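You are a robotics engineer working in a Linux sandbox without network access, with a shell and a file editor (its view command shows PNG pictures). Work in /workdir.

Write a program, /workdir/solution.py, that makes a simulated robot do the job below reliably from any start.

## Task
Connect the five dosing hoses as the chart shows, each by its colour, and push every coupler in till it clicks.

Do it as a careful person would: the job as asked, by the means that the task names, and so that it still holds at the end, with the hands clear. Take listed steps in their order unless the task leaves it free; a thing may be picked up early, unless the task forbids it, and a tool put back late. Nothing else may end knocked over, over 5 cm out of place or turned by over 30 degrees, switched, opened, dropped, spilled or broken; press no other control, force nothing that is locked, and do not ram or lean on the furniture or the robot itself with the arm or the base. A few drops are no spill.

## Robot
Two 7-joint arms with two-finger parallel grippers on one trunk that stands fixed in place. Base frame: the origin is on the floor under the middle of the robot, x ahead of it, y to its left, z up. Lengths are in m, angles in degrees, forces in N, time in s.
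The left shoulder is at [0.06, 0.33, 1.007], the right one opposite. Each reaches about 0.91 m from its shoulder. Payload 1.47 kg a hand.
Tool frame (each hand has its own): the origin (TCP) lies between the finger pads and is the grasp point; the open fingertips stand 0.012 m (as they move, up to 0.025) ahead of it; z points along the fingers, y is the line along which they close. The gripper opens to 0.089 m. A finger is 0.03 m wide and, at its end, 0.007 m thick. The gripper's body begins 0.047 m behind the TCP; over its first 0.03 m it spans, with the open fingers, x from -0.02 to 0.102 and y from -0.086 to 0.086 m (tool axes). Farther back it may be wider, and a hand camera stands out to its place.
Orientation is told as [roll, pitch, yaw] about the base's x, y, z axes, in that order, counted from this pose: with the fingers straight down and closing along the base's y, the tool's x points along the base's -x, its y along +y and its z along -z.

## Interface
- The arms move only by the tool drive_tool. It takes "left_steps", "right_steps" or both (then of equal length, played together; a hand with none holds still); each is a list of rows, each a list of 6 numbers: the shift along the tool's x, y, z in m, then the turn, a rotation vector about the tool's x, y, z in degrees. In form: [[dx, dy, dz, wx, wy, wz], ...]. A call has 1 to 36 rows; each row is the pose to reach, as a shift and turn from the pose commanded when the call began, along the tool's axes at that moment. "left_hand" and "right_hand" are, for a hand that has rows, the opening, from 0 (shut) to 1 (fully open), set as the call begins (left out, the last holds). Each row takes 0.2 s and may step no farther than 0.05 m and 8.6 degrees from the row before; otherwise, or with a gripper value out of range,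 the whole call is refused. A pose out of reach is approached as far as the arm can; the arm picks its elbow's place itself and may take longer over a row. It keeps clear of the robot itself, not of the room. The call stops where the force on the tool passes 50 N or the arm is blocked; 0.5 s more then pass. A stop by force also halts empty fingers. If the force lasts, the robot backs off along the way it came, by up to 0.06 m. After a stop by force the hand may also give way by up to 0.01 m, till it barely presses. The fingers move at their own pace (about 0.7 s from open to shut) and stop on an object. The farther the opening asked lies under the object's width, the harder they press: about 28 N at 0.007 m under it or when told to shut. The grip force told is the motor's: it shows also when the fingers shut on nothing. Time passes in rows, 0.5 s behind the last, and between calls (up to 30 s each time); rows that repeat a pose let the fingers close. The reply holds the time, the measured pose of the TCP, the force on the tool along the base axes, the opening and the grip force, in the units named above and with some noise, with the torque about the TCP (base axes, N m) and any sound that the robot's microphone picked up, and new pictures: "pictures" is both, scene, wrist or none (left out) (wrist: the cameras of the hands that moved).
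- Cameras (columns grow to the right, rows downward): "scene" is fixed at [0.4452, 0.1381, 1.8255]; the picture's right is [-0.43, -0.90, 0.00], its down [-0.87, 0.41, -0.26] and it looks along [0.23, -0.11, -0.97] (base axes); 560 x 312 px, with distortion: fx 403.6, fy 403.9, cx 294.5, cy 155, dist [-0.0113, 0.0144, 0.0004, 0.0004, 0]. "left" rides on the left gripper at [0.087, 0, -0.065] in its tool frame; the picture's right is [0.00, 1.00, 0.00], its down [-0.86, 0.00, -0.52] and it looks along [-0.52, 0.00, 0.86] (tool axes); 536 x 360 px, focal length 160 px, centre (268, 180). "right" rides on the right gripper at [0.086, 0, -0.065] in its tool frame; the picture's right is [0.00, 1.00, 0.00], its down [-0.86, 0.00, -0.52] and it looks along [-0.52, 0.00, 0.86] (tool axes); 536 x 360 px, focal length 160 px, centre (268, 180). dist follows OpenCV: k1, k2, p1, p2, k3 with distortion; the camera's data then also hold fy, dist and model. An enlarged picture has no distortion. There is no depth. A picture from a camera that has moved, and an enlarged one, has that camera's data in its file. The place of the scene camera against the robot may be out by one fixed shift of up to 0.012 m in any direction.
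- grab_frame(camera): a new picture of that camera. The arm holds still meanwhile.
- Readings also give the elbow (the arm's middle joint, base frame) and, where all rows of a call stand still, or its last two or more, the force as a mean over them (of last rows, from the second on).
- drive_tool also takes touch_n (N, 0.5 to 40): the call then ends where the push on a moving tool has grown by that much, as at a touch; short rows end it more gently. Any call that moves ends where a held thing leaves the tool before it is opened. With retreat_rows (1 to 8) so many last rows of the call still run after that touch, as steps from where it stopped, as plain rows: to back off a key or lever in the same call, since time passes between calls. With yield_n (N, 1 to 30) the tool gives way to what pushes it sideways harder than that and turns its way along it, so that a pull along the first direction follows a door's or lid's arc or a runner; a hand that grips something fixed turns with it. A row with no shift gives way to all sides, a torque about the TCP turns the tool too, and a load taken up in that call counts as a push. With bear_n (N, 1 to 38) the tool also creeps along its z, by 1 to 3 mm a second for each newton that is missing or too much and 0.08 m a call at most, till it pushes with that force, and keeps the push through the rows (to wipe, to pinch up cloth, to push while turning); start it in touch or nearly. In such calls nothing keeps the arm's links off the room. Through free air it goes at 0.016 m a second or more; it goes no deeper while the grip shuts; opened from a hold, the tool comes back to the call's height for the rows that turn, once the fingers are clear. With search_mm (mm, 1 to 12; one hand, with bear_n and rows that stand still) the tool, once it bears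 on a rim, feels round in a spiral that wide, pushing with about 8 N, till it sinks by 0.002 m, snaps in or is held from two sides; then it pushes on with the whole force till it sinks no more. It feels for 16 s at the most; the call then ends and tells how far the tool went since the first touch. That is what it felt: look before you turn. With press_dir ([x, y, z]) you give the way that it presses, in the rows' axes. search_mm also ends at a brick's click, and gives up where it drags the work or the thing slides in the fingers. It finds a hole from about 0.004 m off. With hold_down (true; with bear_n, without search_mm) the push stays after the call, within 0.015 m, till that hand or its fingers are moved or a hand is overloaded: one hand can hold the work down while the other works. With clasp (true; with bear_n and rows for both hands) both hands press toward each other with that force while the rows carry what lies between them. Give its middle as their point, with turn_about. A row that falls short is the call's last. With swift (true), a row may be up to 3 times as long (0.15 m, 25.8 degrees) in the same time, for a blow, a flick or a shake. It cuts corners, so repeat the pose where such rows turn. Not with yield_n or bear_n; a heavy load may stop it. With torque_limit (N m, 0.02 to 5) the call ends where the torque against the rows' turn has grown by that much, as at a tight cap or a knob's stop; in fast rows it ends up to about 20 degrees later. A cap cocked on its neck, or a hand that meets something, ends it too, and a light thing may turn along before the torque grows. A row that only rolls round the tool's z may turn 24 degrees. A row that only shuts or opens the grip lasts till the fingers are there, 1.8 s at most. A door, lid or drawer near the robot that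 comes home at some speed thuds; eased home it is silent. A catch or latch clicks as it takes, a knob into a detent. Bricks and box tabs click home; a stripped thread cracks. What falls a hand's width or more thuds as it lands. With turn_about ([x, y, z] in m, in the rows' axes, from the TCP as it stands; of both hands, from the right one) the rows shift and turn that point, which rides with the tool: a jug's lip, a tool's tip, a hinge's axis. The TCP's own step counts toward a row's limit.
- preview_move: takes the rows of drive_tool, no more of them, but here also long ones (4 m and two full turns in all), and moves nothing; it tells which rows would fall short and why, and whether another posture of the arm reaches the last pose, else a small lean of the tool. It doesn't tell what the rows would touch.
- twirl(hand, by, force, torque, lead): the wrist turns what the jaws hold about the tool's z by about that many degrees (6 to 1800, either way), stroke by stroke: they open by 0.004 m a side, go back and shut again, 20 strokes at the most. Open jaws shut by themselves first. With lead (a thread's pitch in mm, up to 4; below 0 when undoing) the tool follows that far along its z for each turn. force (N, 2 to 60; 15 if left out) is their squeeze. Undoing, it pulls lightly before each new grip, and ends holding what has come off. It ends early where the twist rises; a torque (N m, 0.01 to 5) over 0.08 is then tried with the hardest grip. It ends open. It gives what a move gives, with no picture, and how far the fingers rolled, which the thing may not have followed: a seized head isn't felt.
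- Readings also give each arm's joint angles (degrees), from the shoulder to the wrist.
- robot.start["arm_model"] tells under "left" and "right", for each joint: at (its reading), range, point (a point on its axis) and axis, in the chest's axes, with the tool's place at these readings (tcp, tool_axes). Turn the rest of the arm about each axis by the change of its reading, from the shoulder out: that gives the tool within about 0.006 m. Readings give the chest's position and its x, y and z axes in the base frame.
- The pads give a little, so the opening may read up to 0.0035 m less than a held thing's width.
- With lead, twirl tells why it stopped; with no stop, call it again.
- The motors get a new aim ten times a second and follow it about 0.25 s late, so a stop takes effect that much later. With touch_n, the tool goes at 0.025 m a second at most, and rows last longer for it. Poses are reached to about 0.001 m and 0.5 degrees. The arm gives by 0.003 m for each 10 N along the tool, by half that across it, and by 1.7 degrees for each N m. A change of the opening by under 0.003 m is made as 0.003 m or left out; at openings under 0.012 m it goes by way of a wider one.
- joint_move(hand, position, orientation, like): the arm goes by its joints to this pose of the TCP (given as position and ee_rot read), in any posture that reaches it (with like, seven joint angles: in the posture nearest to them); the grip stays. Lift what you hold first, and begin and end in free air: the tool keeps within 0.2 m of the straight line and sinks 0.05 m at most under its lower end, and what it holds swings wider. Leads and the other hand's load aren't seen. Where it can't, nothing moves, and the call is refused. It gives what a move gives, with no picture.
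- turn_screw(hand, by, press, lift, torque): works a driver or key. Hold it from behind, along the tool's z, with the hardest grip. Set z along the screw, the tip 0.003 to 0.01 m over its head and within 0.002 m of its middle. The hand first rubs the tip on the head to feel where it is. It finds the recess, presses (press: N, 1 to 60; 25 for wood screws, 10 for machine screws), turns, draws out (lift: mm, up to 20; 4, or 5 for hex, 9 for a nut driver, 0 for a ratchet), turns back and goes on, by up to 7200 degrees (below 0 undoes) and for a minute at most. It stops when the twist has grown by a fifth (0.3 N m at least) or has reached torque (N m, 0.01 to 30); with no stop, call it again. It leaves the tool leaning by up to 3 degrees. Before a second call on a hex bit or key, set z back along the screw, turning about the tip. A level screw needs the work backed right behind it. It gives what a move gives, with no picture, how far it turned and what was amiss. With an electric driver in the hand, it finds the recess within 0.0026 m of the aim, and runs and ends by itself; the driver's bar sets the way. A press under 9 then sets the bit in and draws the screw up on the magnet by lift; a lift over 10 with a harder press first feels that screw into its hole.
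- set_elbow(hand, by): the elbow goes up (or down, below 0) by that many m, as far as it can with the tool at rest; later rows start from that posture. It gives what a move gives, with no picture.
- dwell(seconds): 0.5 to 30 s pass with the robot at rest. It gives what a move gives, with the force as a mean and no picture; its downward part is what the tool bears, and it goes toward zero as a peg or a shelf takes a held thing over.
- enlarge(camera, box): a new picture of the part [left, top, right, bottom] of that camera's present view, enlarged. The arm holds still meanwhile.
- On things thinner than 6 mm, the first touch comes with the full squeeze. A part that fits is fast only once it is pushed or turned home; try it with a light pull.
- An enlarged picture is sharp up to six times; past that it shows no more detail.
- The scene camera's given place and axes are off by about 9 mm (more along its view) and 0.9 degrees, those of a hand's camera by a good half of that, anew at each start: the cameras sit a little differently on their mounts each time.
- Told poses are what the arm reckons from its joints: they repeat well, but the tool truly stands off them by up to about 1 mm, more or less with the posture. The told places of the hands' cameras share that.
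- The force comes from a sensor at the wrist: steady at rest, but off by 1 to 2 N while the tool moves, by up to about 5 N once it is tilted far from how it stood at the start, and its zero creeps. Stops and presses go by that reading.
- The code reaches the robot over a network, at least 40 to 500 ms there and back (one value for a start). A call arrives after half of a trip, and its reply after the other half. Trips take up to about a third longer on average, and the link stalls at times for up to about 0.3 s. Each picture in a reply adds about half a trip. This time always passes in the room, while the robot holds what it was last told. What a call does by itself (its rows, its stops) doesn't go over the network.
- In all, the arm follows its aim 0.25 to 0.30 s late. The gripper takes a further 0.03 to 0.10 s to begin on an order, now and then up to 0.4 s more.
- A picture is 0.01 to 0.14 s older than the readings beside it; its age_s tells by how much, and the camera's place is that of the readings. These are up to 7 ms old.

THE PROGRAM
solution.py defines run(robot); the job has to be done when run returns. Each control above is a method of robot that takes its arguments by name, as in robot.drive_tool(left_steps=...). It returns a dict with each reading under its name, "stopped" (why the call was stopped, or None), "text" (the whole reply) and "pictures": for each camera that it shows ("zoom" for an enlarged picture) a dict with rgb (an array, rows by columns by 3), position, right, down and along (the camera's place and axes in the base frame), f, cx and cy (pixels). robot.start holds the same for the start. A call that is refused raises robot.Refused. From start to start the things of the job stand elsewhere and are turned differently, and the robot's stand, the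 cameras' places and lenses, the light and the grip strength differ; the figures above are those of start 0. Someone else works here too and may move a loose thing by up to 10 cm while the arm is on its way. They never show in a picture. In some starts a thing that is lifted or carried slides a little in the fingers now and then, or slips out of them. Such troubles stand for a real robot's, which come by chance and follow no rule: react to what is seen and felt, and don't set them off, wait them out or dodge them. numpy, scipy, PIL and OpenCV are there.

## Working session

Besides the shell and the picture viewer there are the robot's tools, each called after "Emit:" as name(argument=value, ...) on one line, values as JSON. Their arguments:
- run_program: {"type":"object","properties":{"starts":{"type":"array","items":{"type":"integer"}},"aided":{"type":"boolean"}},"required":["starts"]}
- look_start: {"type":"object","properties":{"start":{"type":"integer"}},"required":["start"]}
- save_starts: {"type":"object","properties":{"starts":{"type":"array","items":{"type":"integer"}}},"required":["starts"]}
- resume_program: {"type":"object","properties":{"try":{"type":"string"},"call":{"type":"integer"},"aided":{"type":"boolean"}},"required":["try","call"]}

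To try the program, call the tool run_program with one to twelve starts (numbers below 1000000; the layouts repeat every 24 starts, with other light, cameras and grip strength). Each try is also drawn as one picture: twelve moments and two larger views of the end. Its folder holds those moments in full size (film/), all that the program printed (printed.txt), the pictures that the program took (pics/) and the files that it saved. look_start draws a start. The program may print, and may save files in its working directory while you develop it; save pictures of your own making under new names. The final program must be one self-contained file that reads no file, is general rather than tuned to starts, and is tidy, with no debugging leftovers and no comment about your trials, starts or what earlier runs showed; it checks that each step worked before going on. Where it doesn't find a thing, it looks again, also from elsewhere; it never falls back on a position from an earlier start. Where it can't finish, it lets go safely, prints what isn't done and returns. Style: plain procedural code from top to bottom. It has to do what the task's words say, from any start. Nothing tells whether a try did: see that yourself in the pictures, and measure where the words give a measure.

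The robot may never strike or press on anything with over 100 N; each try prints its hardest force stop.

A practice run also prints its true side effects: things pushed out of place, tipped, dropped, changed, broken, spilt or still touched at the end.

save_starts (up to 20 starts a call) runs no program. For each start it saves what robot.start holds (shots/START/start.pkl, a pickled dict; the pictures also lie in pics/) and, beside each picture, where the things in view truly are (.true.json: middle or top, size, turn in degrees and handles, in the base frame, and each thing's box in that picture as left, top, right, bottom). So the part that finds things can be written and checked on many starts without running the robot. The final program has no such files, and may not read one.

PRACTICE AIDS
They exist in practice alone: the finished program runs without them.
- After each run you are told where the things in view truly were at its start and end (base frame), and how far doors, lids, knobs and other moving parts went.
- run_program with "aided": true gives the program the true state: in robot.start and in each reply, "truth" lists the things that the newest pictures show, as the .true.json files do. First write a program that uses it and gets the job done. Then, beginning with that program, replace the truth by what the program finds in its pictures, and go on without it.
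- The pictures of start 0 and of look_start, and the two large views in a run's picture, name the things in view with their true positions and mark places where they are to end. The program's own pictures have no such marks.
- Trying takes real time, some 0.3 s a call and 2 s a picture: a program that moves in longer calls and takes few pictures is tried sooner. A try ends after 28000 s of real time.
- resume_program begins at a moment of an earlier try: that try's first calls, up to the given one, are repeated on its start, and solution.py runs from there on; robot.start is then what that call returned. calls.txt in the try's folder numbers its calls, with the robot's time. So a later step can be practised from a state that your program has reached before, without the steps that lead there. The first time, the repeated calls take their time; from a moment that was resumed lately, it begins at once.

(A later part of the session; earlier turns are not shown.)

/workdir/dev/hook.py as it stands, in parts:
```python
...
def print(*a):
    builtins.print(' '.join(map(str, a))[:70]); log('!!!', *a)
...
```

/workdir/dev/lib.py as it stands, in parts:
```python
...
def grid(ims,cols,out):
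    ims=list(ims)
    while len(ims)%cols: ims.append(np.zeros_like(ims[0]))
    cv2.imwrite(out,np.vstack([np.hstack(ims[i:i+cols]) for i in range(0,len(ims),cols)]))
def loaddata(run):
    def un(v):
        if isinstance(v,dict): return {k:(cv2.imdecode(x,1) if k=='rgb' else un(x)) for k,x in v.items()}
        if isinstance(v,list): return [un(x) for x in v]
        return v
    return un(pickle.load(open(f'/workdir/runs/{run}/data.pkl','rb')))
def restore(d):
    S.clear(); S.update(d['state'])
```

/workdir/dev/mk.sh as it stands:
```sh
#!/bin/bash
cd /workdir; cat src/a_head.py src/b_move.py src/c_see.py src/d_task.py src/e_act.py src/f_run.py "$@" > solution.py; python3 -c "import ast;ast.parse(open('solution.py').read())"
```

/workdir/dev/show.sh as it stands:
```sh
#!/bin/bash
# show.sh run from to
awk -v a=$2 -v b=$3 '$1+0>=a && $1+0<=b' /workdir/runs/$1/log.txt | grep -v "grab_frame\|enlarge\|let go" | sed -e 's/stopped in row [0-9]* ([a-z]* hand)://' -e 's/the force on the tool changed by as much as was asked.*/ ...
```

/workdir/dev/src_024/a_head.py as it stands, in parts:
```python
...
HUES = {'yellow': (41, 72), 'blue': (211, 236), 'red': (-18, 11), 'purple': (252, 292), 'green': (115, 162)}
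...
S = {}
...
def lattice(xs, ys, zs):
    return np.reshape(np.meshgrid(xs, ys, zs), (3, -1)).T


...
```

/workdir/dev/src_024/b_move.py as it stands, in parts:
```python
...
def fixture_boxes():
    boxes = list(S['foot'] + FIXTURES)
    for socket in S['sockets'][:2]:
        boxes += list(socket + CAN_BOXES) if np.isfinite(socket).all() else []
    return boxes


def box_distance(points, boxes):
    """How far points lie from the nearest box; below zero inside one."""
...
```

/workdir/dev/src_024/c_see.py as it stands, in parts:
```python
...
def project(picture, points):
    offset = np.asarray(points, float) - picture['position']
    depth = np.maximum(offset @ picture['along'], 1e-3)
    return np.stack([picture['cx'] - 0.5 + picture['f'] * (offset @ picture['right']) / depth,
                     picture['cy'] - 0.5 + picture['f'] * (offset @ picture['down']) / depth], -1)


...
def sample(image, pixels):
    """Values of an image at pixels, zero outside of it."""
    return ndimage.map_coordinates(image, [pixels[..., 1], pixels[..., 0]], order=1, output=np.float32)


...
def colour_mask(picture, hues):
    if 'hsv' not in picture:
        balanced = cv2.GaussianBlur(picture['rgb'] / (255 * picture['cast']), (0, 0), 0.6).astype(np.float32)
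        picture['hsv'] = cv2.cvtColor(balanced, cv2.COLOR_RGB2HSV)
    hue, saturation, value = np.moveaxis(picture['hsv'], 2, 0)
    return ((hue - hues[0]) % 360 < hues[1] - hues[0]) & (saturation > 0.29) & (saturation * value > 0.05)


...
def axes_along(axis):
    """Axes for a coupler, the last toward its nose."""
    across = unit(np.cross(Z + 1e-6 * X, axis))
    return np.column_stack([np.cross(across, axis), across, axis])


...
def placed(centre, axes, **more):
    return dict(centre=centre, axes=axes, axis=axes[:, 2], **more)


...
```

Emit:
resume_program(try="024_start82", call=238, aided=true)

```text
start 82: the program ran to its end; ended at 392 s after 24 calls; force stops 0; side effects: dose blue hose a on the floor; dose blue hose b on the floor; picture: runs/026_start82/film.png
truly, at the start (base frame, m): blue dosing hose middle [0.604, 0.009, 0.744]; blue coupler middle [0.608, 0.273, 0.748], turned -81.0 degrees; blue coupler middle [0.599, -0.253, 0.748], turned -23.0 degrees; green dosing hose middle [0.647, -0.255, 0.744]; green coupler middle [0.657, -0.108, 0.748], turned -31.0 degrees; green coupler middle [0.636, -0.403, 0.748], turned -16.0 degrees; red dosing hose middle [0.578, -0.21, 0.744]; red coupler middle [0.578, 0.003, 0.748], turned -7.0 degrees; red coupler middle [0.578, -0.423, 0.748], turned -11.0 degrees; yellow dosing hose middle [0.659, 0.197, 0.744]; yellow coupler middle [0.676, 0.43, 0.748], turned 9.0 degrees; yellow coupler middle [0.642, -0.035, 0.748], turned 23.0 degrees; purple dosing hose middle [0.594, 0.247, 0.744]; purple coupler middle [0.61, 0.419, 0.748], turned -23.0 degrees; purple coupler middle [0.578, 0.075, 0.748], turned -22.0 degrees
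truly, at the end (base frame, m): blue dosing hose middle [0.514, 0.271, 0.004]; green dosing hose middle [0.735, -0.366, 0.891]; green coupler middle [0.73, -0.328, 0.798], turned 30.0 degrees; green coupler middle [0.73, -0.416, 0.823], turned 175.0 degrees; red dosing hose middle [0.578, -0.21, 0.744]; red coupler middle [0.578, 0.003, 0.748], turned 24.0 degrees; red coupler middle [0.578, -0.423, 0.748], turned 23.0 degrees; yellow dosing hose middle [0.774, 0.25, 0.951]; yellow coupler middle [0.745, 0.391, 0.909], turned 34.0 degrees; yellow coupler middle [0.726, 0.126, 0.823], turned -171.0 degrees; purple dosing hose middle [0.579, 0.25, 0.744]; purple coupler middle [0.61, 0.419, 0.748], turned -16.0 degrees; purple coupler middle [0.576, 0.078, 0.748], turned -124.0 degrees
truly, parts that move: cutlery polisher stop button slides from 0 (shut) to 4 (open) mm: -0 at the start, -0 to -0 on the way, -0 at the end
{9: 'green', 8: 'green', 2: 'yellow', 0: 'yellow', 4: 'blue'}
```

```bash
cd /workdir && python3 dev/res.py 021_start4 1103.3 "$(sed "s/COL/'yellow'/" dev/bow_body.txt)"; tail -16 solution.py | cut -c1-100
```

```text
def _run(robot):
    robot.start.setdefault('arm_model', pickle.load(open('/workdir/shots/4/start.pkl', 'rb'))['arm_m
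    begin(robot)
    S.update(foot=np.array([0.7296107236507244, -0.4651401996672003, 0.740139084356562]), sockets=np
             mount={h: np.array(v) for h, v in {'left': [-0.002422202051457431, -0.00029495253378222
    S['arm_model'] = pickle.load(open('/workdir/shots/4/start.pkl', 'rb'))['arm_model']
    S['chest'] = np.array(pickle.load(open('/workdir/shots/4/start.pkl', 'rb'))['chest position'])
    for h in SIDE: wide_picture(h)
    colour = 'yellow'
    index = open_sockets(colour)[0]
    socket = S['sockets'][sum(S['chart'][colour]) - index]
    middle = np.array([S['foot'][0], (socket[1] + S['guess'][index][1]) / 2, S['foot'][2] + 0.12])
    S['colour'] = colour
    look_at(handier(middle), middle, ((0.2, -0.1, 0.04, 80), (0.2, 0.1, 0.04, 80), (0.17, 0, 0.18, 5
    for h in SIDE: park(h)
    print(S['plugged'])
```

Emit:
resume_program(try="021_start4", call=665, aided=true)

```text
start 4: the program ran to its end; ended at 1168 s after 23 calls; force stops 0; side effects: none; picture: runs/027_start4/film.png
truly, at the start (base frame, m): blue dosing hose middle [0.607, -0.003, 0.744]; blue coupler middle [0.595, 0.26, 0.748], turned -27.0 degrees; blue coupler middle [0.618, -0.266, 0.748], turned -25.0 degrees; green dosing hose middle [0.665, -0.309, 0.744]; green coupler middle [0.655, -0.162, 0.748], turned -23.0 degrees; green coupler middle [0.675, -0.457, 0.748], turned -8.0 degrees; red dosing hose middle [0.585, -0.258, 0.744]; red coupler middle [0.586, -0.045, 0.748], turned 3.0 degrees; red coupler middle [0.584, -0.471, 0.748], turned -1.0 degrees; yellow dosing hose middle [0.644, 0.157, 0.744]; yellow coupler middle [0.653, 0.39, 0.748], turned 11.0 degrees; yellow coupler middle [0.634, -0.075, 0.748], turned 27.0 degrees; purple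 dosing hose middle [0.574, 0.226, 0.744]; purple coupler middle [0.572, 0.399, 0.748], turned -16.0 degrees; purple coupler middle [0.576, 0.053, 0.748], turned -15.0 degrees; rinse aid jerrycan middle [0.757, 0.209, 0.823], turned -97.0 degrees
truly, at the end (base frame, m): blue dosing hose middle [0.789, 0.064, 0.91]; blue coupler middle [0.714, 0.214, 0.909], turned -37.0 degrees; blue coupler middle [0.747, -0.131, 0.819], turned -36.0 degrees; green dosing hose middle [0.733, -0.416, 0.891]; green coupler middle [0.73, -0.378, 0.798], turned 85.0 degrees; green coupler middle [0.73, -0.465, 0.823], turned 170.0 degrees; red dosing hose middle [0.732, -0.141, 0.899]; red coupler middle [0.726, 0.004, 0.823], turned -21.0 degrees; red coupler middle [0.731, -0.272, 0.798], turned 116.0 degrees; yellow dosing hose middle [0.662, 0.069, 0.744]; yellow coupler middle [0.651, 0.302, 0.748], turned 27.0 degrees; yellow coupler middle [0.669, -0.164, 0.748], turned 44.0 degrees; purple dosing hose middle [0.705, -0.224, 0.843]; purple coupler middle [0.659, -0.093, 0.759], turned 26.0 degrees; purple coupler middle [0.73, -0.325, 0.798], turned -178.0 degrees
truly, parts that move: cutlery polisher stop button slides from 0 (shut) to 4 (open) mm: -0 at the start, -0 to -0 on the way, -0 at the end
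{9: 'green', 8: 'green', 1: 'blue', 4: 'blue', 3: 'red', 6: 'red', 7:
```

View /workdir/runs/026_start82/film.png

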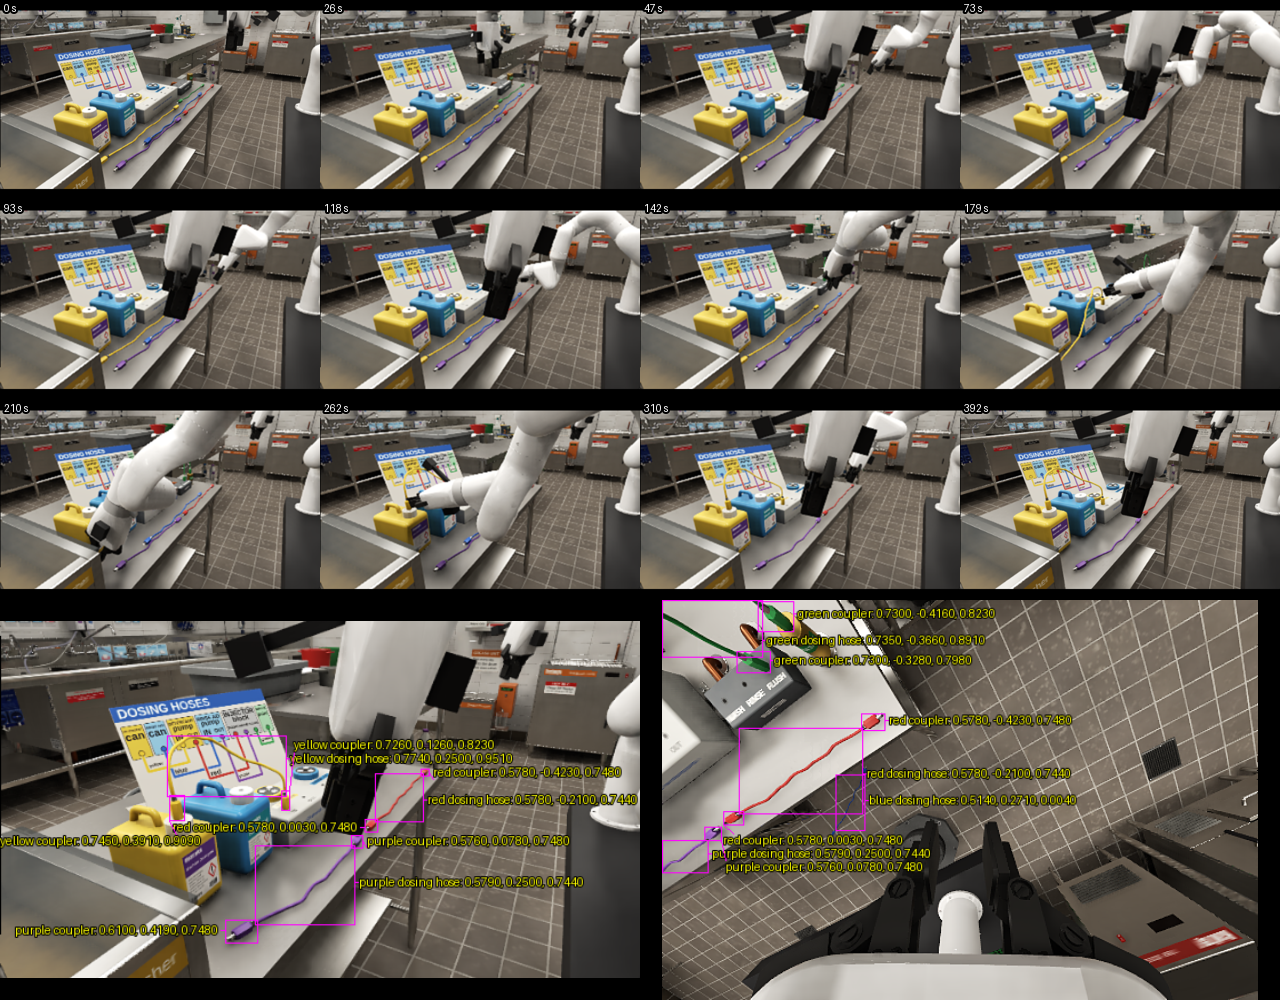

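```bash
cd /workdir && cat > dev/t71.py <<'E'
exec(open('/workdir/dev/lib.py').read())
D=loaddata(sys.argv[1])
d=[d for d in D if d['kind']=='look'][int(sys.argv[2])]
for p in d['wide']: print(p['position'],p['along'])
grid([p['rgb'][:,:,::-1] for p in d['wide']],3,'/workdir/dev/o.png')
E
python3 dev/t71.py 025_start75 0; dev/show.sh 025_start75 0 2000 | cut -c1-130
```

```text
[0.48   0.0981 0.9976] [ 0.657  -0.362  -0.6612]
[0.476  0.2778 1.0381] [ 0.7432 -0.0912 -0.6628]
[0.5514 0.1741 1.1515] [ 0.3817 -0.1226 -0.9161]
[0.6311 0.2904 1.1894] [ 0.149  -0.0128 -0.9888]
[0.6978 0.1625 1.2241] [-0.0241  0.001  -0.9997]
[0.6277 0.0429 1.1893] [ 0.1277 -0.0696 -0.9893]
 257.8 #3 joint l [0.5173, -0.0026, 0.8756] [ 36 19 -1 143 -3 -35 2] dq 2 F [-0.2, 0.0, -0.2] gap 0.03 
 260.8 #4 drive l [0.5291, 0.0753, 0.9001] [ 30 36 -2 146 0 -82 1] F [0.0, 0.1, -0.2] gap 0.03 
 262.8 #7 drive l [0.5296, 0.2747, 0.9404] [ 17 24 -11 161 0 -84 4] F [-0.1, 0.0, 0.1] gap 0.03 
 266.8 #10 joint l [0.5594, 0.1747, 1.0404] [ 17 -14 2 149 6 -10 -5] dq 6 F [0.2, -0.4, 0.0] gap 0.03 
 269.4 #13 joint l [0.6098, 0.2956, 1.0803] [ 6 -12 -2 128 -1 23 1] dq 1 F [-0.1, -0.1, 0.3] gap 0.03 
 271.4 #16 joint l [0.6598, 0.175, 1.1204] [11 5 3 97 -1 47 1] dq 3 F [0.0, 0.3, 0.1] gap 0.03 
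 273.3 #19 joint l [0.6094, 0.0557, 1.0803] [ 17 1 10 115 0 24 0] dq 9 F [0.1, 0.1, 0.2] gap 0.03 
 274.9 #22 joint l [0.3795, 0.5202, 1.0601] [-30 -33 -1 136 0 62 0] dq 0 F [0.1, 0.0, 0.5] gap 0.03 
 277.0 !!! {9: 'green', 8: 'green', 1: 'blue'}
```

View /workdir/dev/o.png

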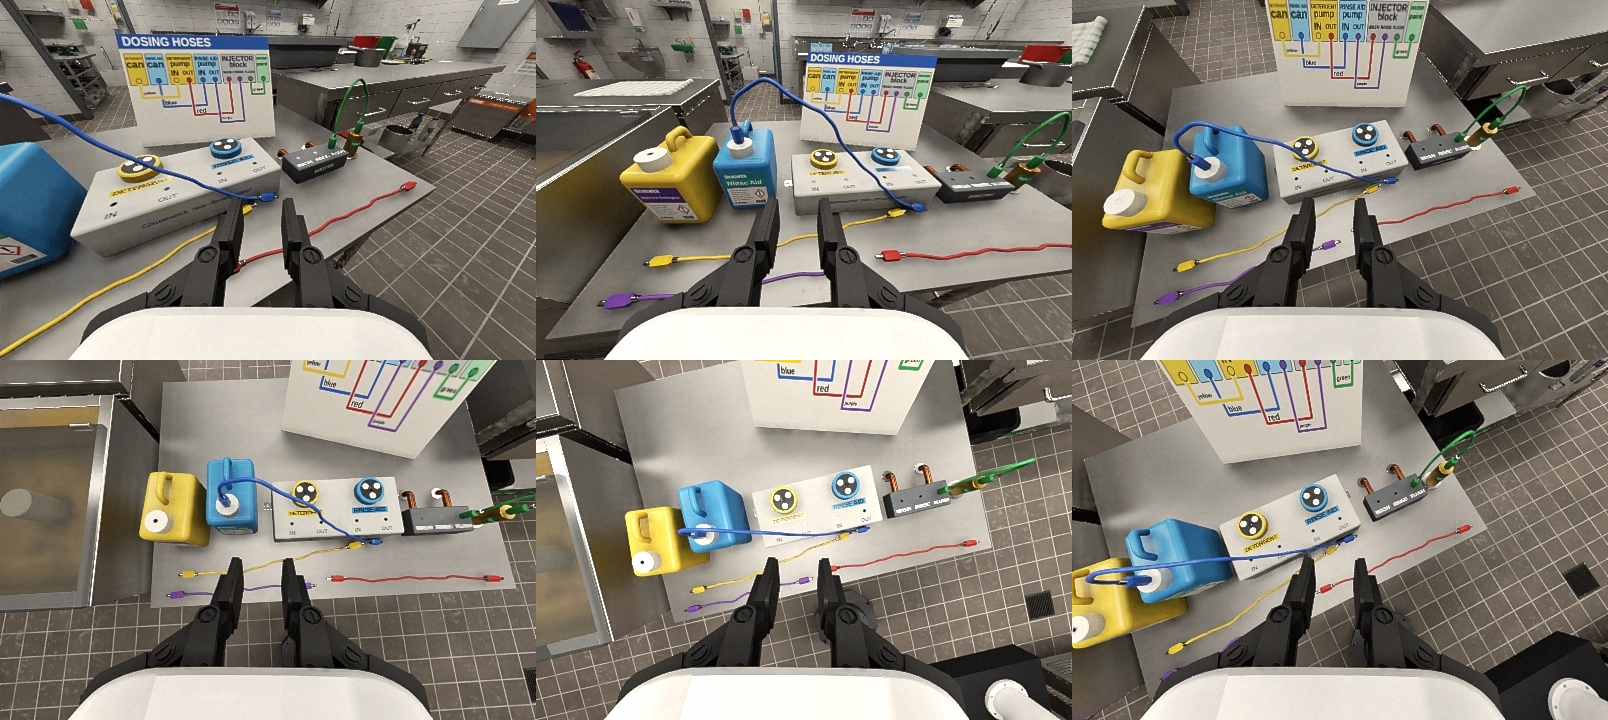

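```bash
cd /workdir && dev/show.sh 024_start82 270 352 | cut -c1-170; sed -n 185,240p runs/026_start82/calls.txt | tr '\n' ';' | cut -c1-2500
```

```text
 271.3 #184 joint l [0.4988, 0.3394, 0.9121] [ 1 -14 -2 150 -1 22 1] dq 2 F [-0.2, 0.8, 1.0] gap 0.0299 
 273.5 spots blue 1 [[0.607, 0.27, 0.754]]
 273.5 measure blue [0.6084 0.2722 0.7488] [0.01 1. 0.01] edges 33 match 0.90 err [ 0.4 -0.8 0.8] tilt 91/90
 273.5 leans left {3: 0.24, 10: 0.01, 16: 0.21, 22: 0.41, 28: 0.61}
 273.5 leans right {3: 0.79, 10: 0.32, 16: 0.52, 22: 0.72, 28: 0.89}
 273.5 grip left 0.009 cost 2.47 depth 0.007 lean 3 z [ 0. 0.05 -1. ]
 273.5 grip right 0.009 cost 5.55 depth 0.000 lean 28 z [ 0.01 0.47 -0.88]
 273.5 #187 drive l {'left_hand': 0.26} [0.4992, 0.341, 0.9131] [ 1 -14 -3 150 -1 22 1] F [-0.1, 0.4, 0.9] gap 0.023 
 278.9 #188 joint l [0.6088, 0.2595, 0.8178] [ 8 27 1 107 -4 47 -80] dq 1 F [-1.0, 0.1, 0.1] gap 0.023 
 281.2 refit moved [ 0. -0.8 -0.5] turned 0.1 edges 35 match 0.90 err [ 0.4 -1.6 1.1] tilt 90/90
 281.2 #190 drive l [0.6077, 0.2606, 0.7887] [ 8 29 1 108 -5 43 -79] F [-1.1, 0.1, 0.4] gap 0.023 
 282.5 #191 drive l {'touch_n': 3} [0.6087, 0.2611, 0.7708] [ 7 32 1 108 -5 41 -79] F [-1.1, 0.0, 0.8] gap 0.023 TOUCH
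 284.9 #192 drive l {'left_hand': 0.0} [0.6084, 0.2612, 0.7715] [ 7 31 1 108 -5 41 -79] F [-0.8, 0.2, 2.2] gap 0.018 
 286.1 #193 drive l {'touch_n': 20} [0.6075, 0.2614, 0.8004] [ 7 28 1 108 -5 44 -79] F [-1.0, 0.0, -0.3] gap 0.018 
 288.3 held [-0.0114 -0.0002 0.0249] lean 2.6 moved [-2.4 -0.2 2.5] short 0.0094 edges 39 match 0.82 err [-0. 1.1 -0.9] tilt 90/90
 288.3 #195 joint l [0.5985, 0.226, 0.884] [ 9 8 0 137 -12 3 -50] dq 0 F [0.0, 0.2, 1.0] gap 0.018 
 291.0 #196 joint l [0.5897, 0.1895, 0.9669] [ 4 6 4 148 -20 -36 -20] dq 2 F [1.3, -0.8, 1.3] gap 0.0176 
 293.3 #197 drive l [0.6614, 0.1892, 0.9567] [ 14 42 6 126 14 -82 -18] F [1.8, -1.9, 0.5] gap 0.0173 
 295.3 socket 1 [0.736 0.2489 0.8971] [-0.4 -0.2 -0.5]
 295.3 held [-0.0108 0. 0.0259] lean 2.1 moved [0.6 0.2 0.9] short 0.0088 edges 31 match 0.80 err [ 0.8 0.1 -0.7] tilt 13/12
 295.3 #200 drive l [0.7045, 0.252, 0.9457] [ 4 42 5 123 3 -73 -4] F [2.2, -1.7, 1.3] gap 0.0 the held thing left the tool; the commanded pose is now the measured o 
 297.8 #201 drive l {'left_hand': 0.0} [0.7045, 0.252, 0.9457] [ 4 42 5 123 3 -73 -4] F [2.0, -2.0, 1.4] gap 0.0 
 298.7 #202 drive l {'left_hand': 0.34} [0.7045, 0.2519, 0.9457] [ 4 42 5 123 3 -73 -4] F [1.8, -2.0, 1.2] gap 0.0299 
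 299.9 #203 drive l [0.6644, 0.2556, 0.9527] [ 4 38 6 132 3 -77 -4] F [1.9, -2.2, 1.1] gap 0.0299 
 301.3 !!! blue hose: the left hand met something: the held thing left the tool; the commanded pose is now the measured one
 301.3 === END blue [0, 2, 8, 9] [[0.73, 0.25, 0.75], [0.599, -0.251, 0.751]]
 301.3 #204 joint l [0.5223, 0.3878, 1.0067] [ -9 -23 4 159 7 -8 -6] dq 5 F [1.1, -0.1, 0.6] gap 0.0299 
 303.5 #205 joint l [0.3794, 0.5203, 1.0608] [-30 -33 -1 136 0 62 0] dq 1 F [-0.7, 0.1, 0.2] gap 0.0299 
 305.8 #206 joint r [0.4289, -0.3209, 0.9304] [ 1 -34 0 164 0 24 0] dq 0 F [-0.6, 0.0, 0.1] gap 0.0299 
 307.4 #209 joint r [0.489, -0.1806, 0.9108] [ 18 -10 1 146 1 22 -1] dq 0 F [-0.4, 0.1, 0.3] gap 0.0299 
 309.0 spots blue 1 [[0.609, -0.163, 0.753]]
 309.0 #212 joint r [0.4389, -0.2339, 0.8729] [ 15 -18 -1 164 -1 8 0] dq 1 F [-0.7, -0.2, 0.0] gap 0.0299 
 310.5 #215 joint r [0.4986, -0.0944, 0.9131] [ 23 -3 5 138 1 23 0] dq 4 F [-0.5, 0.1, 0.1] gap 0.0299 
 312.8 spots blue 1 [[0.608, -0.164, 0.754]]
 312.8 measure blue [ 0.608 -0.1669 0.7505] [-0.24 -0.97 0.02] edges 33 match 0.89 err [0. 0.1 2.5] tilt 91/90
 312.8 leans left {3: 0.86, 10: 0.13, 16: 0.33, 22: 0.53, 28: 0.74}
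 312.8 leans right {3: 0.81, 10: 0.09, 16: 0.29, 22: 0.49, 28: 0.69}
 312.8 grip left 0.009 cost 0.87 depth 0.006 lean 10 z [-0.04 -0.17 -0.98]
 312.8 grip right 0.009 cost 0.83 depth 0.006 lean 10 z [-0.04 -0.17 -0.98]
 312.8 #218 drive r {'right_hand': 0.26} [0.499, -0.0928, 0.9132] [ 24 -2 5 138 0 23 0] F [-0.6, 0.1, 0.2] gap 0.023 
 317.7 #219 joint r [0.6131, -0.1461, 0.8181] [ 20 35 1 92 -10 59 -50] dq 2 F [-0.3, 0.2, -0.1] gap 0.023 
 319.5 refit moved [ 0.2 0.2 -0.6] turned 0.5 edges 31 match 0.86 err [0.3 0.4 1.8] tilt 90/90
 319.5 #221 drive r [0.6122, -0.1516, 0.79] [ 22 38 -1 93 -9 56 -50] F [-0.2, 0.4, 0.0] gap 0.023 
 320.7 #222 drive r {'touch_n': 3} [0.611, -0.1544, 0.7688] [ 22 39 -2 95 -10 52 -49] F [-0.5, 0.1, 0.5] gap 0.023 TOUCH
 323.2 #223 drive r {'right_hand': 0.0} [0.611, -0.1543, 0.7689] [ 22 39 -2 95 -10 52 -49] F [-0.2, 0.5, 0.3] gap 0.0184 
 324.4 #224 drive r {'touch_n': 20} [0.6109, -0.155, 0.7989] [ 22 36 -1 94 -10 55 -50] F [-0.4, 0.1, -0.5] gap 0.0184 
 326.6 held [-0.0095 -0.0004 0.0219] lean 10.4 moved [-0.4 -0.4 0.9] short 0.0070 edges 32 match 0.72 err [-0.5 0.3 1.1] tilt 90/90
 326.6 #226 joint r [0.6033, -0.0663, 0.8349] [ 29 24 -3 118 4 15 -40] dq 2 F [-0.8, -0.1, -0.7] gap 0.0184 
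 329.0 #227 joint r [0.5954, 0.0231, 0.8713] [ 48 29 -9 125 22 -24 -32] dq 0 F [-0.6, -0.6, 0.1] gap 0.0184 
 330.6 #228 drive r [0.6567, 0.0219, 0.8643] [ 42 56 -4 106 23 -65 -16] F [0.5, -1.4, -0.1] gap 0.0184 
 332.6 socket 4 [ 0.7263 -0.034 0.8116] [-0.1 0.5 -0.3]
 332.6 held [-0.0087 0.0001 0.021 ] lean 10.2 moved [ 0.8 0.4 -0.8] short 0.0061 edges 28 match 0.74 err [-1. 1.1 2.1] tilt 12/13
 332.6 #231 drive r [0.7032, -0.0421, 0.8591] [ 29 55 -2 107 7 -61 0] F [0.6, -1.4, 0.0] gap 0.0184 
 335.1 #232 drive r {'touch_n': 2.5} [0.7092, -0.0405, 0.8506] [ 29 58 -3 104 8 -62 0] F [0.1, -1.1, 0.5] gap 0.0184 TOUCH
 337.5 nose [ 1. -0. -0.3] tilt 0.1
 337.5 #233 drive r {'touch_n': 7} [0.7084, -0.0404, 0.8498] [ 29 58 -3 104 8 -62 0] F [-0.1, -0.8, 0.2] gap 0.0184 TOUCH
 339.0 push 7 False [ 0.3 0.2 -1. ] [0.04, 0.06, 0.16]
 339.0 #234 drive r {'bear_n': 10, 'search_mm': 5} [0.7064, -0.0403, 0.8416] [ 29 60 -2 103 7 -65 0] F [0.2, -1.2, -0.1] gap 0.0184 SANK ['the right tool went since the f
 342.1 hole [-0.5 0.9 -8.5]
 342.1 #235 drive r {'touch_n': 25} [0.707, -0.0402, 0.8353] [ 29 63 -2 100 8 -67 0] F [-2.5, -2.5, 1.9] gap 0.0184 TOUCH
 346.3 push 25 True [ 1.3 1.3 -14.1] [-0.03, 0.09, 0.21]
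 346.3 #236 drive r {'touch_n': 4.0} [0.707, -0.0403, 0.8353] [ 29 63 -2 100 8 -67 0] F [-0.1, -1.6, -1.2] gap 0.0184 TOUCH
 347.9 holds 0.0 True
 347.9 #237 drive r {'right_hand': 0.34} [0.7073, -0.0402, 0.8353] [ 29 63 -2 100 8 -67 0] F [0.5, -1.2, 0.2] gap 0.0299 
 349.1 #238 drive r [0.6697, -0.0536, 0.8451] [ 29 58 -2 111 8 -73 0] F [0.9, -1.3, 0.1] gap 0.0299 
 350.5 === END blue [0, 2, 4, 8, 9] [[0.731, 0.347, 0.762], [0.608, -0.167, 0.75]]
 350.5 #239 joint r [0.5233, -0.2872, 0.9515] [ 7 -16 -1 158 6 -6 -2] dq 2 F [-0.7, -0.4, -0.2] gap 0.0299 
185 270.8 s enlarge;186 275.2 s drive_tool;187 277.6 s joint_move;188 277.7 s enlarge;189 278.9 s drive_tool;190 281.2 s drive_tool;191 282.4 s drive_tool;192 284.6 s drive_tool;193 284.7 s enlarge;194 287.4 s joint_move;195 289.6 s joint_move;196 291.6 s drive_tool;197 291.7 s enlarge;198 291.8 s enlarge;199 294.3 s drive_tool;200 295.3 s drive_tool;201 296.5 s drive_tool;202 297.9 s drive_tool;203 300.1 s joint_move;204 303.0 s joint_move;205 304.6 s joint_move;206 304.6 s grab_frame;207 304.7 s enlarge;208 306.8 s joint_move;209 306.9 s grab_frame;210 307.0 s enlarge;211 308.5 s joint_move;212 308.5 s grab_frame;213 308.6 s enlarge;214 310.0 s joint_move;215 310.1 s grab_frame;216 310.1 s enlarge;217 314.9 s drive_tool;218 316.7 s joint_move;219 316.7 s enlarge;220 317.9 s drive_tool;221 320.4 s drive_tool;222 321.5 s drive_tool;223 323.7 s drive_tool;224 323.8 s enlarge;225 326.2 s joint_move;226 327.8 s joint_move;227 329.8 s drive_tool;228 329.8 s enlarge;229 329.9 s enlarge;230 332.3 s drive_tool;231 334.7 s drive_tool;232 338.6 s drive_tool;233 355.8 s drive_tool;234 359.3 s drive_tool;235 364.1 s drive_tool;236 365.5 s drive_tool;237 366.9 s drive_tool;238 369.2 s joint_move;239 369.3 s grab_frame;240 369.4 s grab_frame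;
```

```bash
cd /workdir && cat > solution.py <<'E'
def run(robot):
    robot.dwell(seconds=1)
E
```

```text
(no output)
```

Emit:
resume_program(try="024_start82", call=199)

```text
start 82: the program ran to its end; ended at 296 s after 1 calls; force stops 0; side effects: dose blue hose a is still touched; picture: runs/028_start82/film.png
truly, at the start (base frame, m): blue dosing hose middle [0.604, 0.009, 0.744]; blue coupler middle [0.608, 0.273, 0.748], turned -81.0 degrees; blue coupler middle [0.599, -0.253, 0.748], turned -23.0 degrees; green dosing hose middle [0.647, -0.255, 0.744]; green coupler middle [0.657, -0.108, 0.748], turned -31.0 degrees; green coupler middle [0.636, -0.403, 0.748], turned -16.0 degrees; red dosing hose middle [0.578, -0.21, 0.744]; red coupler middle [0.578, 0.003, 0.748], turned -7.0 degrees; red coupler middle [0.578, -0.423, 0.748], turned -11.0 degrees; yellow dosing hose middle [0.659, 0.197, 0.744]; yellow coupler middle [0.676, 0.43, 0.748], turned 9.0 degrees; yellow coupler middle [0.642, -0.035, 0.748], turned 23.0 degrees; purple dosing hose middle [0.594, 0.247, 0.744]; purple coupler middle [0.61, 0.419, 0.748], turned -23.0 degrees; purple coupler middle [0.578, 0.075, 0.748], turned -22.0 degrees
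truly, at the end (base frame, m): blue dosing hose middle [0.689, 0.084, 0.907]; blue coupler middle [0.728, 0.25, 0.935], turned 5.0 degrees; blue coupler middle [0.626, -0.109, 0.752], turned 157.0 degrees; green dosing hose middle [0.735, -0.366, 0.891]; green coupler middle [0.73, -0.328, 0.798], turned 30.0 degrees; green coupler middle [0.73, -0.416, 0.823], turned 175.0 degrees; red dosing hose middle [0.578, -0.21, 0.744]; red coupler middle [0.578, 0.003, 0.748], turned 24.0 degrees; red coupler middle [0.578, -0.423, 0.748], turned 23.0 degrees; yellow dosing hose middle [0.774, 0.25, 0.951]; yellow coupler middle [0.745, 0.391, 0.909], turned 34.0 degrees; yellow coupler middle [0.726, 0.126, 0.823], turned -171.0 degrees; purple dosing hose middle [0.594, 0.246, 0.744]; purple coupler middle [0.61, 0.418, 0.748], turned -22.0 degrees; purple coupler middle [0.578, 0.074, 0.748], turned -7.0 degrees; rinse aid jerrycan middle [0.778, 0.253, 0.823], turned -85.0 degrees
truly, parts that move: cutlery polisher stop button slides from 0 (shut) to 4 (open) mm: -0 at the start, -0 to -0 on the way, -0 at the end
```

Emit:
resume_program(try="024_start82", call=201)

```text
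start 82: the program ran to its end; ended at 298 s after 1 calls; force stops 0; side effects: dose blue hose is still touched; picture: runs/029_start82/film.png
truly, at the start (base frame, m): blue dosing hose middle [0.604, 0.009, 0.744]; blue coupler middle [0.608, 0.273, 0.748], turned -81.0 degrees; blue coupler middle [0.599, -0.253, 0.748], turned -23.0 degrees; green dosing hose middle [0.647, -0.255, 0.744]; green coupler middle [0.657, -0.108, 0.748], turned -31.0 degrees; green coupler middle [0.636, -0.403, 0.748], turned -16.0 degrees; red dosing hose middle [0.578, -0.21, 0.744]; red coupler middle [0.578, 0.003, 0.748], turned -7.0 degrees; red coupler middle [0.578, -0.423, 0.748], turned -11.0 degrees; yellow dosing hose middle [0.659, 0.197, 0.744]; yellow coupler middle [0.676, 0.43, 0.748], turned 9.0 degrees; yellow coupler middle [0.642, -0.035, 0.748], turned 23.0 degrees; purple dosing hose middle [0.594, 0.247, 0.744]; purple coupler middle [0.61, 0.419, 0.748], turned -23.0 degrees; purple coupler middle [0.578, 0.075, 0.748], turned -22.0 degrees
truly, at the end (base frame, m): blue dosing hose middle [0.677, 0.091, 0.814]; blue coupler middle [0.729, 0.254, 0.993], turned 5.0 degrees; blue coupler middle [0.626, -0.139, 0.748], turned 175.0 degrees; green dosing hose middle [0.735, -0.366, 0.891]; green coupler middle [0.73, -0.328, 0.798], turned 30.0 degrees; green coupler middle [0.73, -0.416, 0.823], turned 175.0 degrees; red dosing hose middle [0.578, -0.21, 0.744]; red coupler middle [0.578, 0.003, 0.748], turned 24.0 degrees; red coupler middle [0.578, -0.423, 0.748], turned 23.0 degrees; yellow dosing hose middle [0.774, 0.25, 0.951]; yellow coupler middle [0.745, 0.391, 0.909], turned 34.0 degrees; yellow coupler middle [0.726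, 0.126, 0.823], turned -171.0 degrees; purple dosing hose middle [0.594, 0.246, 0.744]; purple coupler middle [0.61, 0.418, 0.748], turned -22.0 degrees; purple coupler middle [0.578, 0.074, 0.748], turned -7.0 degrees; rinse aid jerrycan middle [0.778, 0.253, 0.823], turned -85.0 degrees
```

Emit:
resume_program(try="024_start82", call=202)

```text
start 82: the program ran to its end; ended at 299 s after 1 calls; force stops 0; side effects: dose blue hose is still touched; picture: runs/030_start82/film.png
truly, at the start (base frame, m): blue dosing hose middle [0.604, 0.009, 0.744]; blue coupler middle [0.608, 0.273, 0.748], turned -81.0 degrees; blue coupler middle [0.599, -0.253, 0.748], turned -23.0 degrees; green dosing hose middle [0.647, -0.255, 0.744]; green coupler middle [0.657, -0.108, 0.748], turned -31.0 degrees; green coupler middle [0.636, -0.403, 0.748], turned -16.0 degrees; red dosing hose middle [0.578, -0.21, 0.744]; red coupler middle [0.578, 0.003, 0.748], turned -7.0 degrees; red coupler middle [0.578, -0.423, 0.748], turned -11.0 degrees; yellow dosing hose middle [0.659, 0.197, 0.744]; yellow coupler middle [0.676, 0.43, 0.748], turned 9.0 degrees; yellow coupler middle [0.642, -0.035, 0.748], turned 23.0 degrees; purple dosing hose middle [0.594, 0.247, 0.744]; purple coupler middle [0.61, 0.419, 0.748], turned -23.0 degrees; purple coupler middle [0.578, 0.075, 0.748], turned -22.0 degrees
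truly, at the end (base frame, m): blue dosing hose middle [0.662, 0.092, 0.817]; blue coupler middle [0.681, 0.257, 1.0], turned 16.0 degrees; blue coupler middle [0.626, -0.139, 0.748], turned 175.0 degrees; green dosing hose middle [0.735, -0.366, 0.891]; green coupler middle [0.73, -0.328, 0.798], turned 30.0 degrees; green coupler middle [0.73, -0.416, 0.823], turned 175.0 degrees; red dosing hose middle [0.578, -0.21, 0.744]; red coupler middle [0.578, 0.003, 0.748], turned 24.0 degrees; red coupler middle [0.578, -0.423, 0.748], turned 23.0 degrees; yellow dosing hose middle [0.774, 0.25, 0.951]; yellow coupler middle [0.745, 0.391, 0.909], turned 34.0 degrees; yellow coupler middle [0.726, 0.126, 0.823], turned -171.0 degrees; purple dosing hose middle [0.594, 0.246, 0.744]; purple coupler middle [0.61, 0.418, 0.748], turned -22.0 degrees; purple coupler middle [0.578, 0.074, 0.748], turned -7.0 degrees; rinse aid jerrycan middle [0.778, 0.253, 0.823], turned -85.0 degrees
```

```bash
cd /workdir && python3 -c "
import cv2
im=cv2.imread('runs/030_start82/film.png'); cv2.imwrite('dev/o.png',im[595:])"
```

```text
(no output)
```

View /workdir/dev/o.png

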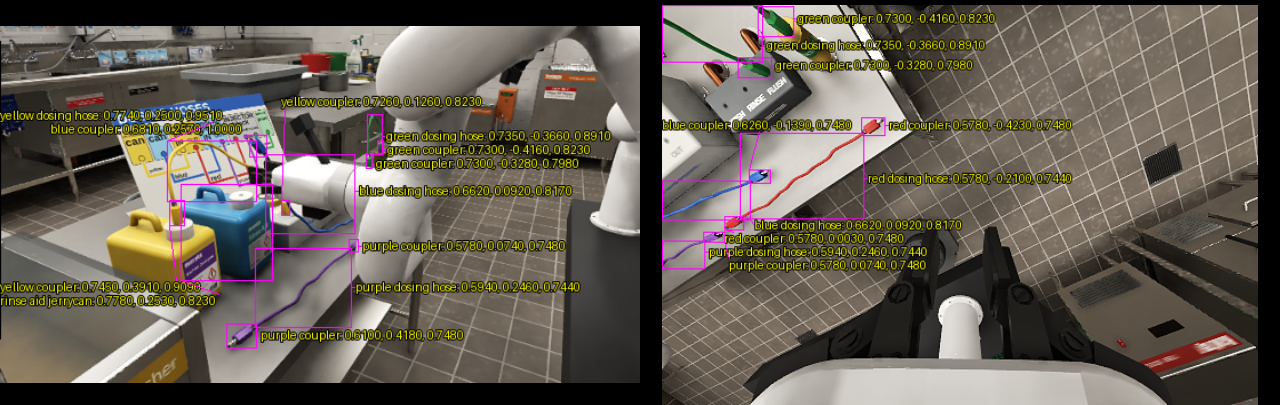

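```bash
cd /workdir && cat > dev/t72.py <<'E'
exec(open('/workdir/dev/lib.py').read())
def hose_places(pictures, colour):
    """Places in the open where every picture shows a thin line of this colour, each with the way that the line runs."""
    points = S['foot'] + lattice(*(np.arange(low, high, 0.004) for low, high in ((-0.2, 0.13), (-0.1, 0.95), (0, 0.3))))
    for picture in pictures:
        mask = colour_mask(picture, HUES[colour]).astype(np.uint8)
        lines = cv2.morphologyEx(mask, cv2.MORPH_TOPHAT, np.ones((9, 9)))
        points = points[sample(lines, project(picture, points)) > 0.3]
    points = points[box_distance(points, fixture_boxes()) > 0.004]
    S['pts']=points
    places = []
    for point in points:
        near = points[np.linalg.norm(points - point, axis=1) < 0.02]
        if len(near) > 8 and all(np.linalg.norm(point - place['centre']) > 0.02 for place in places):
            _, spreads, ways = np.linalg.svd(near - near.mean(0), full_matrices=False)
            if spreads[0] > max(3 * spreads[1], 0.009 * np.sqrt(len(near))):
                places.append(placed(near.mean(0), axes_along(ways[0])))
    return places
D=loaddata(sys.argv[1])
d=[d for d in D if d['kind']=='look'][0]; restore(d)
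ims=[]
for sel in ((1,5,3),(1,2,4),(2,3,5)):
  P=[d['wide'][k] for k in sel]
  out=[p['rgb'][:,:,::-1].copy() for p in P]
  for colour in HUES:
    t=time.time(); pl=hose_places(P,colour); print(sel,colour,len(S['pts']),len(pl),'%.2f'%(time.time()-t))
    if colour=='blue': print(np.array([np.r_[p['centre'],p['axis']] for p in pl]).round(3))
    for p,im in zip(P,out):
        for q in pl:
            a,b=np.round(8*project(p,[q['centre']-0.006*q['axis'],q['centre']+0.006*q['axis']])).astype(int).tolist(); cv2.line(im,a,b,(255,255,0),1,shift=3)
  ims+=out
grid(ims,3,'/workdir/dev/o.png')
E
python3 dev/t72.py 025_start75
```

```text
(1, 5, 3) yellow 863 2 0.23
(1, 5, 3) blue 417 19 0.09
[[ 0.681  0.059  0.789  0.025  0.772  0.635]
 [ 0.682  0.075  0.803  0.044  0.755  0.654]
 [ 0.685  0.092  0.817  0.182  0.74   0.648]
 [ 0.688  0.104  0.83   0.191  0.642  0.743]
 [ 0.692  0.121  0.848  0.116  0.731  0.673]
 [ 0.695  0.136  0.86   0.17   0.767  0.619]
 [ 0.698  0.151  0.873  0.161  0.699  0.697]
 [ 0.702  0.166  0.888  0.131  0.677  0.724]
 [ 0.705  0.18   0.903  0.24   0.717  0.655]
 [ 0.71   0.194  0.921  0.231  0.486  0.843]
 [ 0.715  0.206  0.939  0.174  0.625  0.761]
 [ 0.719  0.226  0.956  0.231  0.894  0.384]
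 [ 0.725  0.248  0.966  0.255  0.895  0.365]
 [ 0.73   0.265  0.974  0.259  0.854  0.452]
 [ 0.735  0.282  0.985  0.238  0.796  0.556]
 [ 0.739  0.298  0.992 -0.218 -0.959 -0.183]
 [ 0.744  0.318  0.989  0.211  0.879 -0.427]
 [ 0.749  0.336  0.979  0.235  0.804 -0.547]
 [ 0.753  0.352  0.965  0.051 -0.492  0.869]]
(1, 5, 3) red 293 3 0.08
(1, 5, 3) purple 18 1 0.07
(1, 5, 3) green 424 0 0.09
(1, 2, 4) yellow 517 0 0.10
(1, 2, 4) blue 372 14 0.09
[[ 0.688  0.096  0.821  0.13   0.689  0.713]
 [ 0.691  0.116  0.842  0.082  0.692  0.717]
 [ 0.694  0.134  0.858  0.177  0.771  0.612]
 [ 0.697  0.149  0.871  0.136  0.716  0.684]
 [ 0.701  0.163  0.886  0.154  0.641  0.752]
 [ 0.705  0.179  0.902  0.222  0.722  0.656]
 [ 0.709  0.192  0.918  0.17   0.476  0.863]
 [ 0.712  0.203  0.935  0.212  0.596  0.774]
 [ 0.717  0.22   0.953  0.206  0.747  0.632]
 [ 0.723  0.239  0.962  0.242  0.909  0.339]
 [ 0.73   0.266  0.975  0.203  0.829  0.521]
 [ 0.735  0.283  0.986  0.243  0.83   0.501]
 [ 0.746  0.334  0.981  0.287  0.799 -0.529]
 [ 0.751  0.348  0.97   0.118  0.713 -0.691]]
(1, 2, 4) red 295 10 0.08
(1, 2, 4) purple 28 0 0.07
(1, 2, 4) green 695 1 0.10
(2, 3, 5) yellow 1723 4 0.19
(2, 3, 5) blue 1006 7 0.12
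[[ 0.707  0.188  0.913  0.229  0.572  0.788]
 [ 0.754  0.285  0.956  0.691  0.434 -0.578]
 [ 0.763  0.292  0.948  0.641  0.502 -0.581]
 [ 0.744  0.318  0.989  0.268  0.82  -0.506]
 [ 0.75   0.335  0.978  0.255  0.807 -0.532]
 [ 0.752  0.354  0.958  0.182 -0.274  0.944]
 [ 0.759  0.37   0.912  0.776  0.196 -0.6  ]]
(2, 3, 5) red 966 0 0.12
(2, 3, 5) purple 209 0 0.08
(2, 3, 5) green 692 4 0.10
```

View /workdir/dev/o.png

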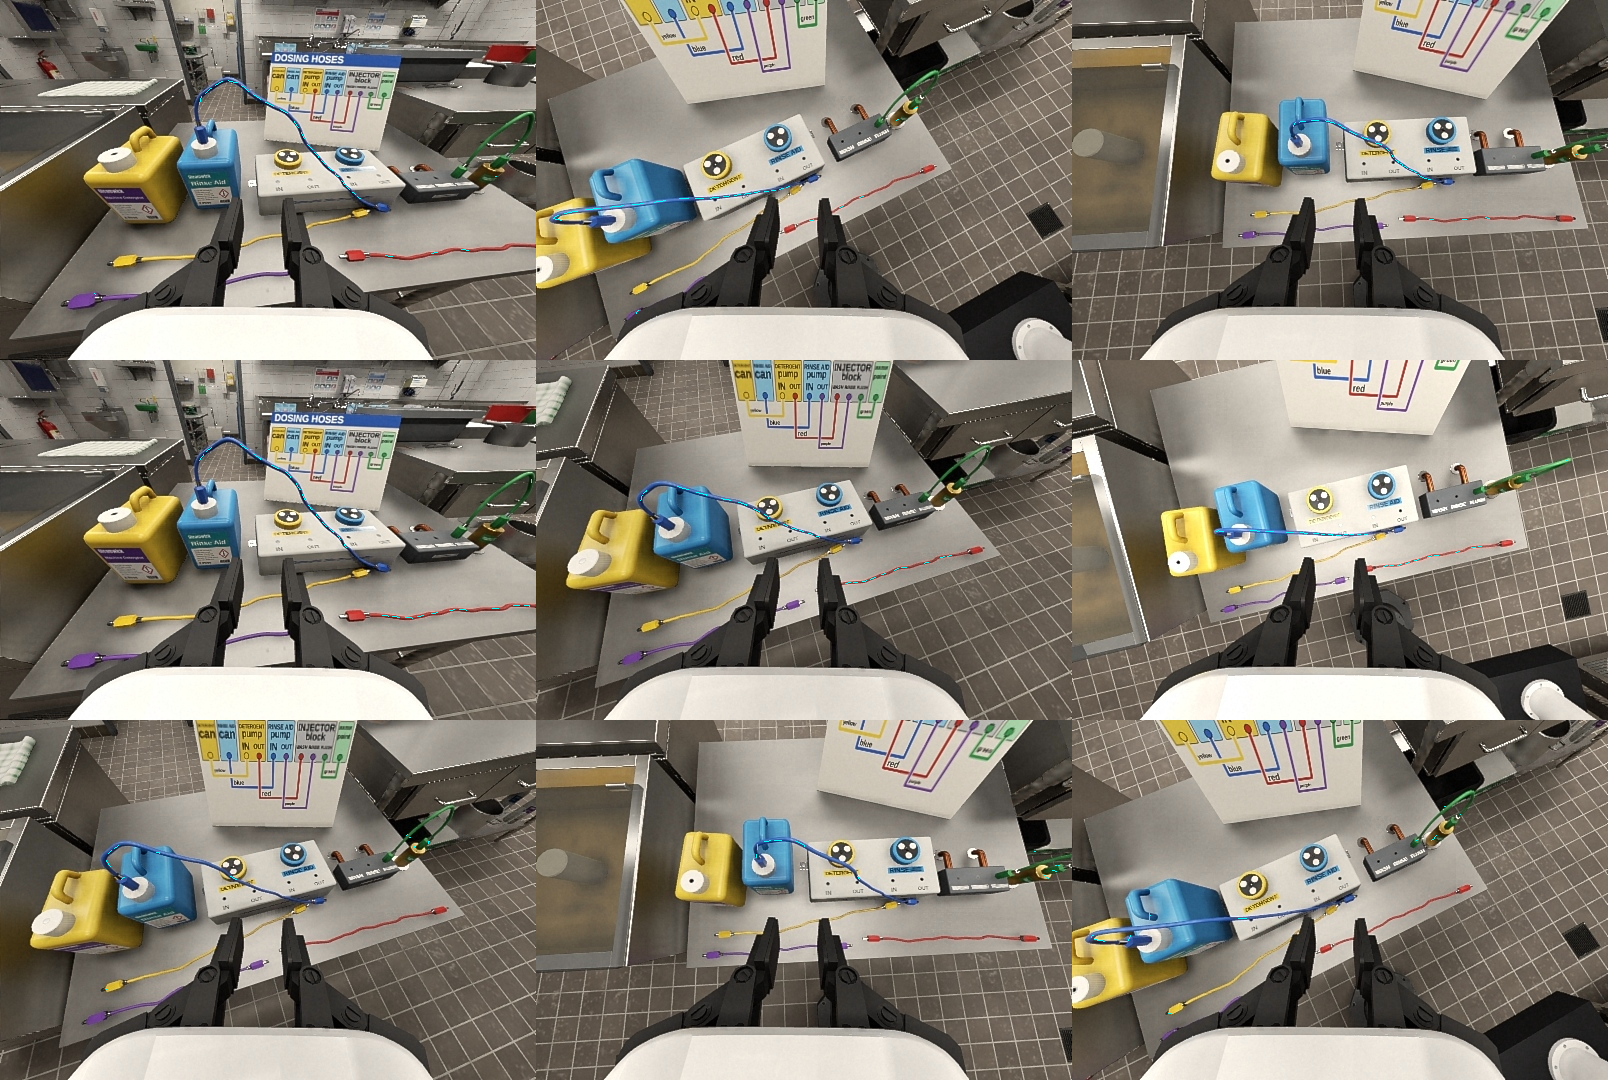

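```bash
cd /workdir && for r in runs/019_start* runs/02[0-4]_start*; do grep -H 'grip .* 0.045 cost' $r/log.txt | grep left | cut -c1-110; done | awk -F'[/: ]+' '{print $2,$4}' | uniq | awk '{a[$1]=a[$1]" "$2} END{for(k in a) print k,a[k]}' | sort; for r in runs/02[2-4]_start*; do echo -n "$(basename $r):$(grep -c 'put down at' $r/log.txt)/$(tail -1 $r/log.txt | awk '{print int($1)}') "; done
```

```text
019_start17  505.5
021_start4  314.7 851.1 1121.8 1142.3 1161.2 1177.5 1230.5 1247.4 1262.2 1280.3 1299.8 1317.0 1333.4 1392.4
023_start67  338.8 423.3 776.5 999.3 1184.2 1337.8 1473.9
024_start75  249.8 258.7 266.1 276.8 285.7 292.3 303.6 449.8
024_start87  464.7
022_start10:1/584 022_start14:0/642 022_start18:4/1086 022_start27:2/684 022_start39:4/704 022_start4:2/774 022_start44:1/621 022_start47:1/657 022_start6:0/552 022_start7:0/594 022_start8:2/638 022_start9:0/629 023_start48:1/617 023_start49:0/588 023_start50:1/663 023_start53:0/629 023_start59:3/719 023_start60:0/586 023_start61:0/614 023_start64:2/623 023_start65:2/724 023_start67:3/1497 023_start69:1/563 023_start70:2/645 024_start67:0/574 024_start75:4/860 024_start76:0/632 024_start78:0/645 024_start79:0/568 024_start80:2/663 024_start81:0/556 024_start82:6/1034 024_start86:0/539 024_start87:3/861 024_start90:2/663 024_start92:2/757 
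```

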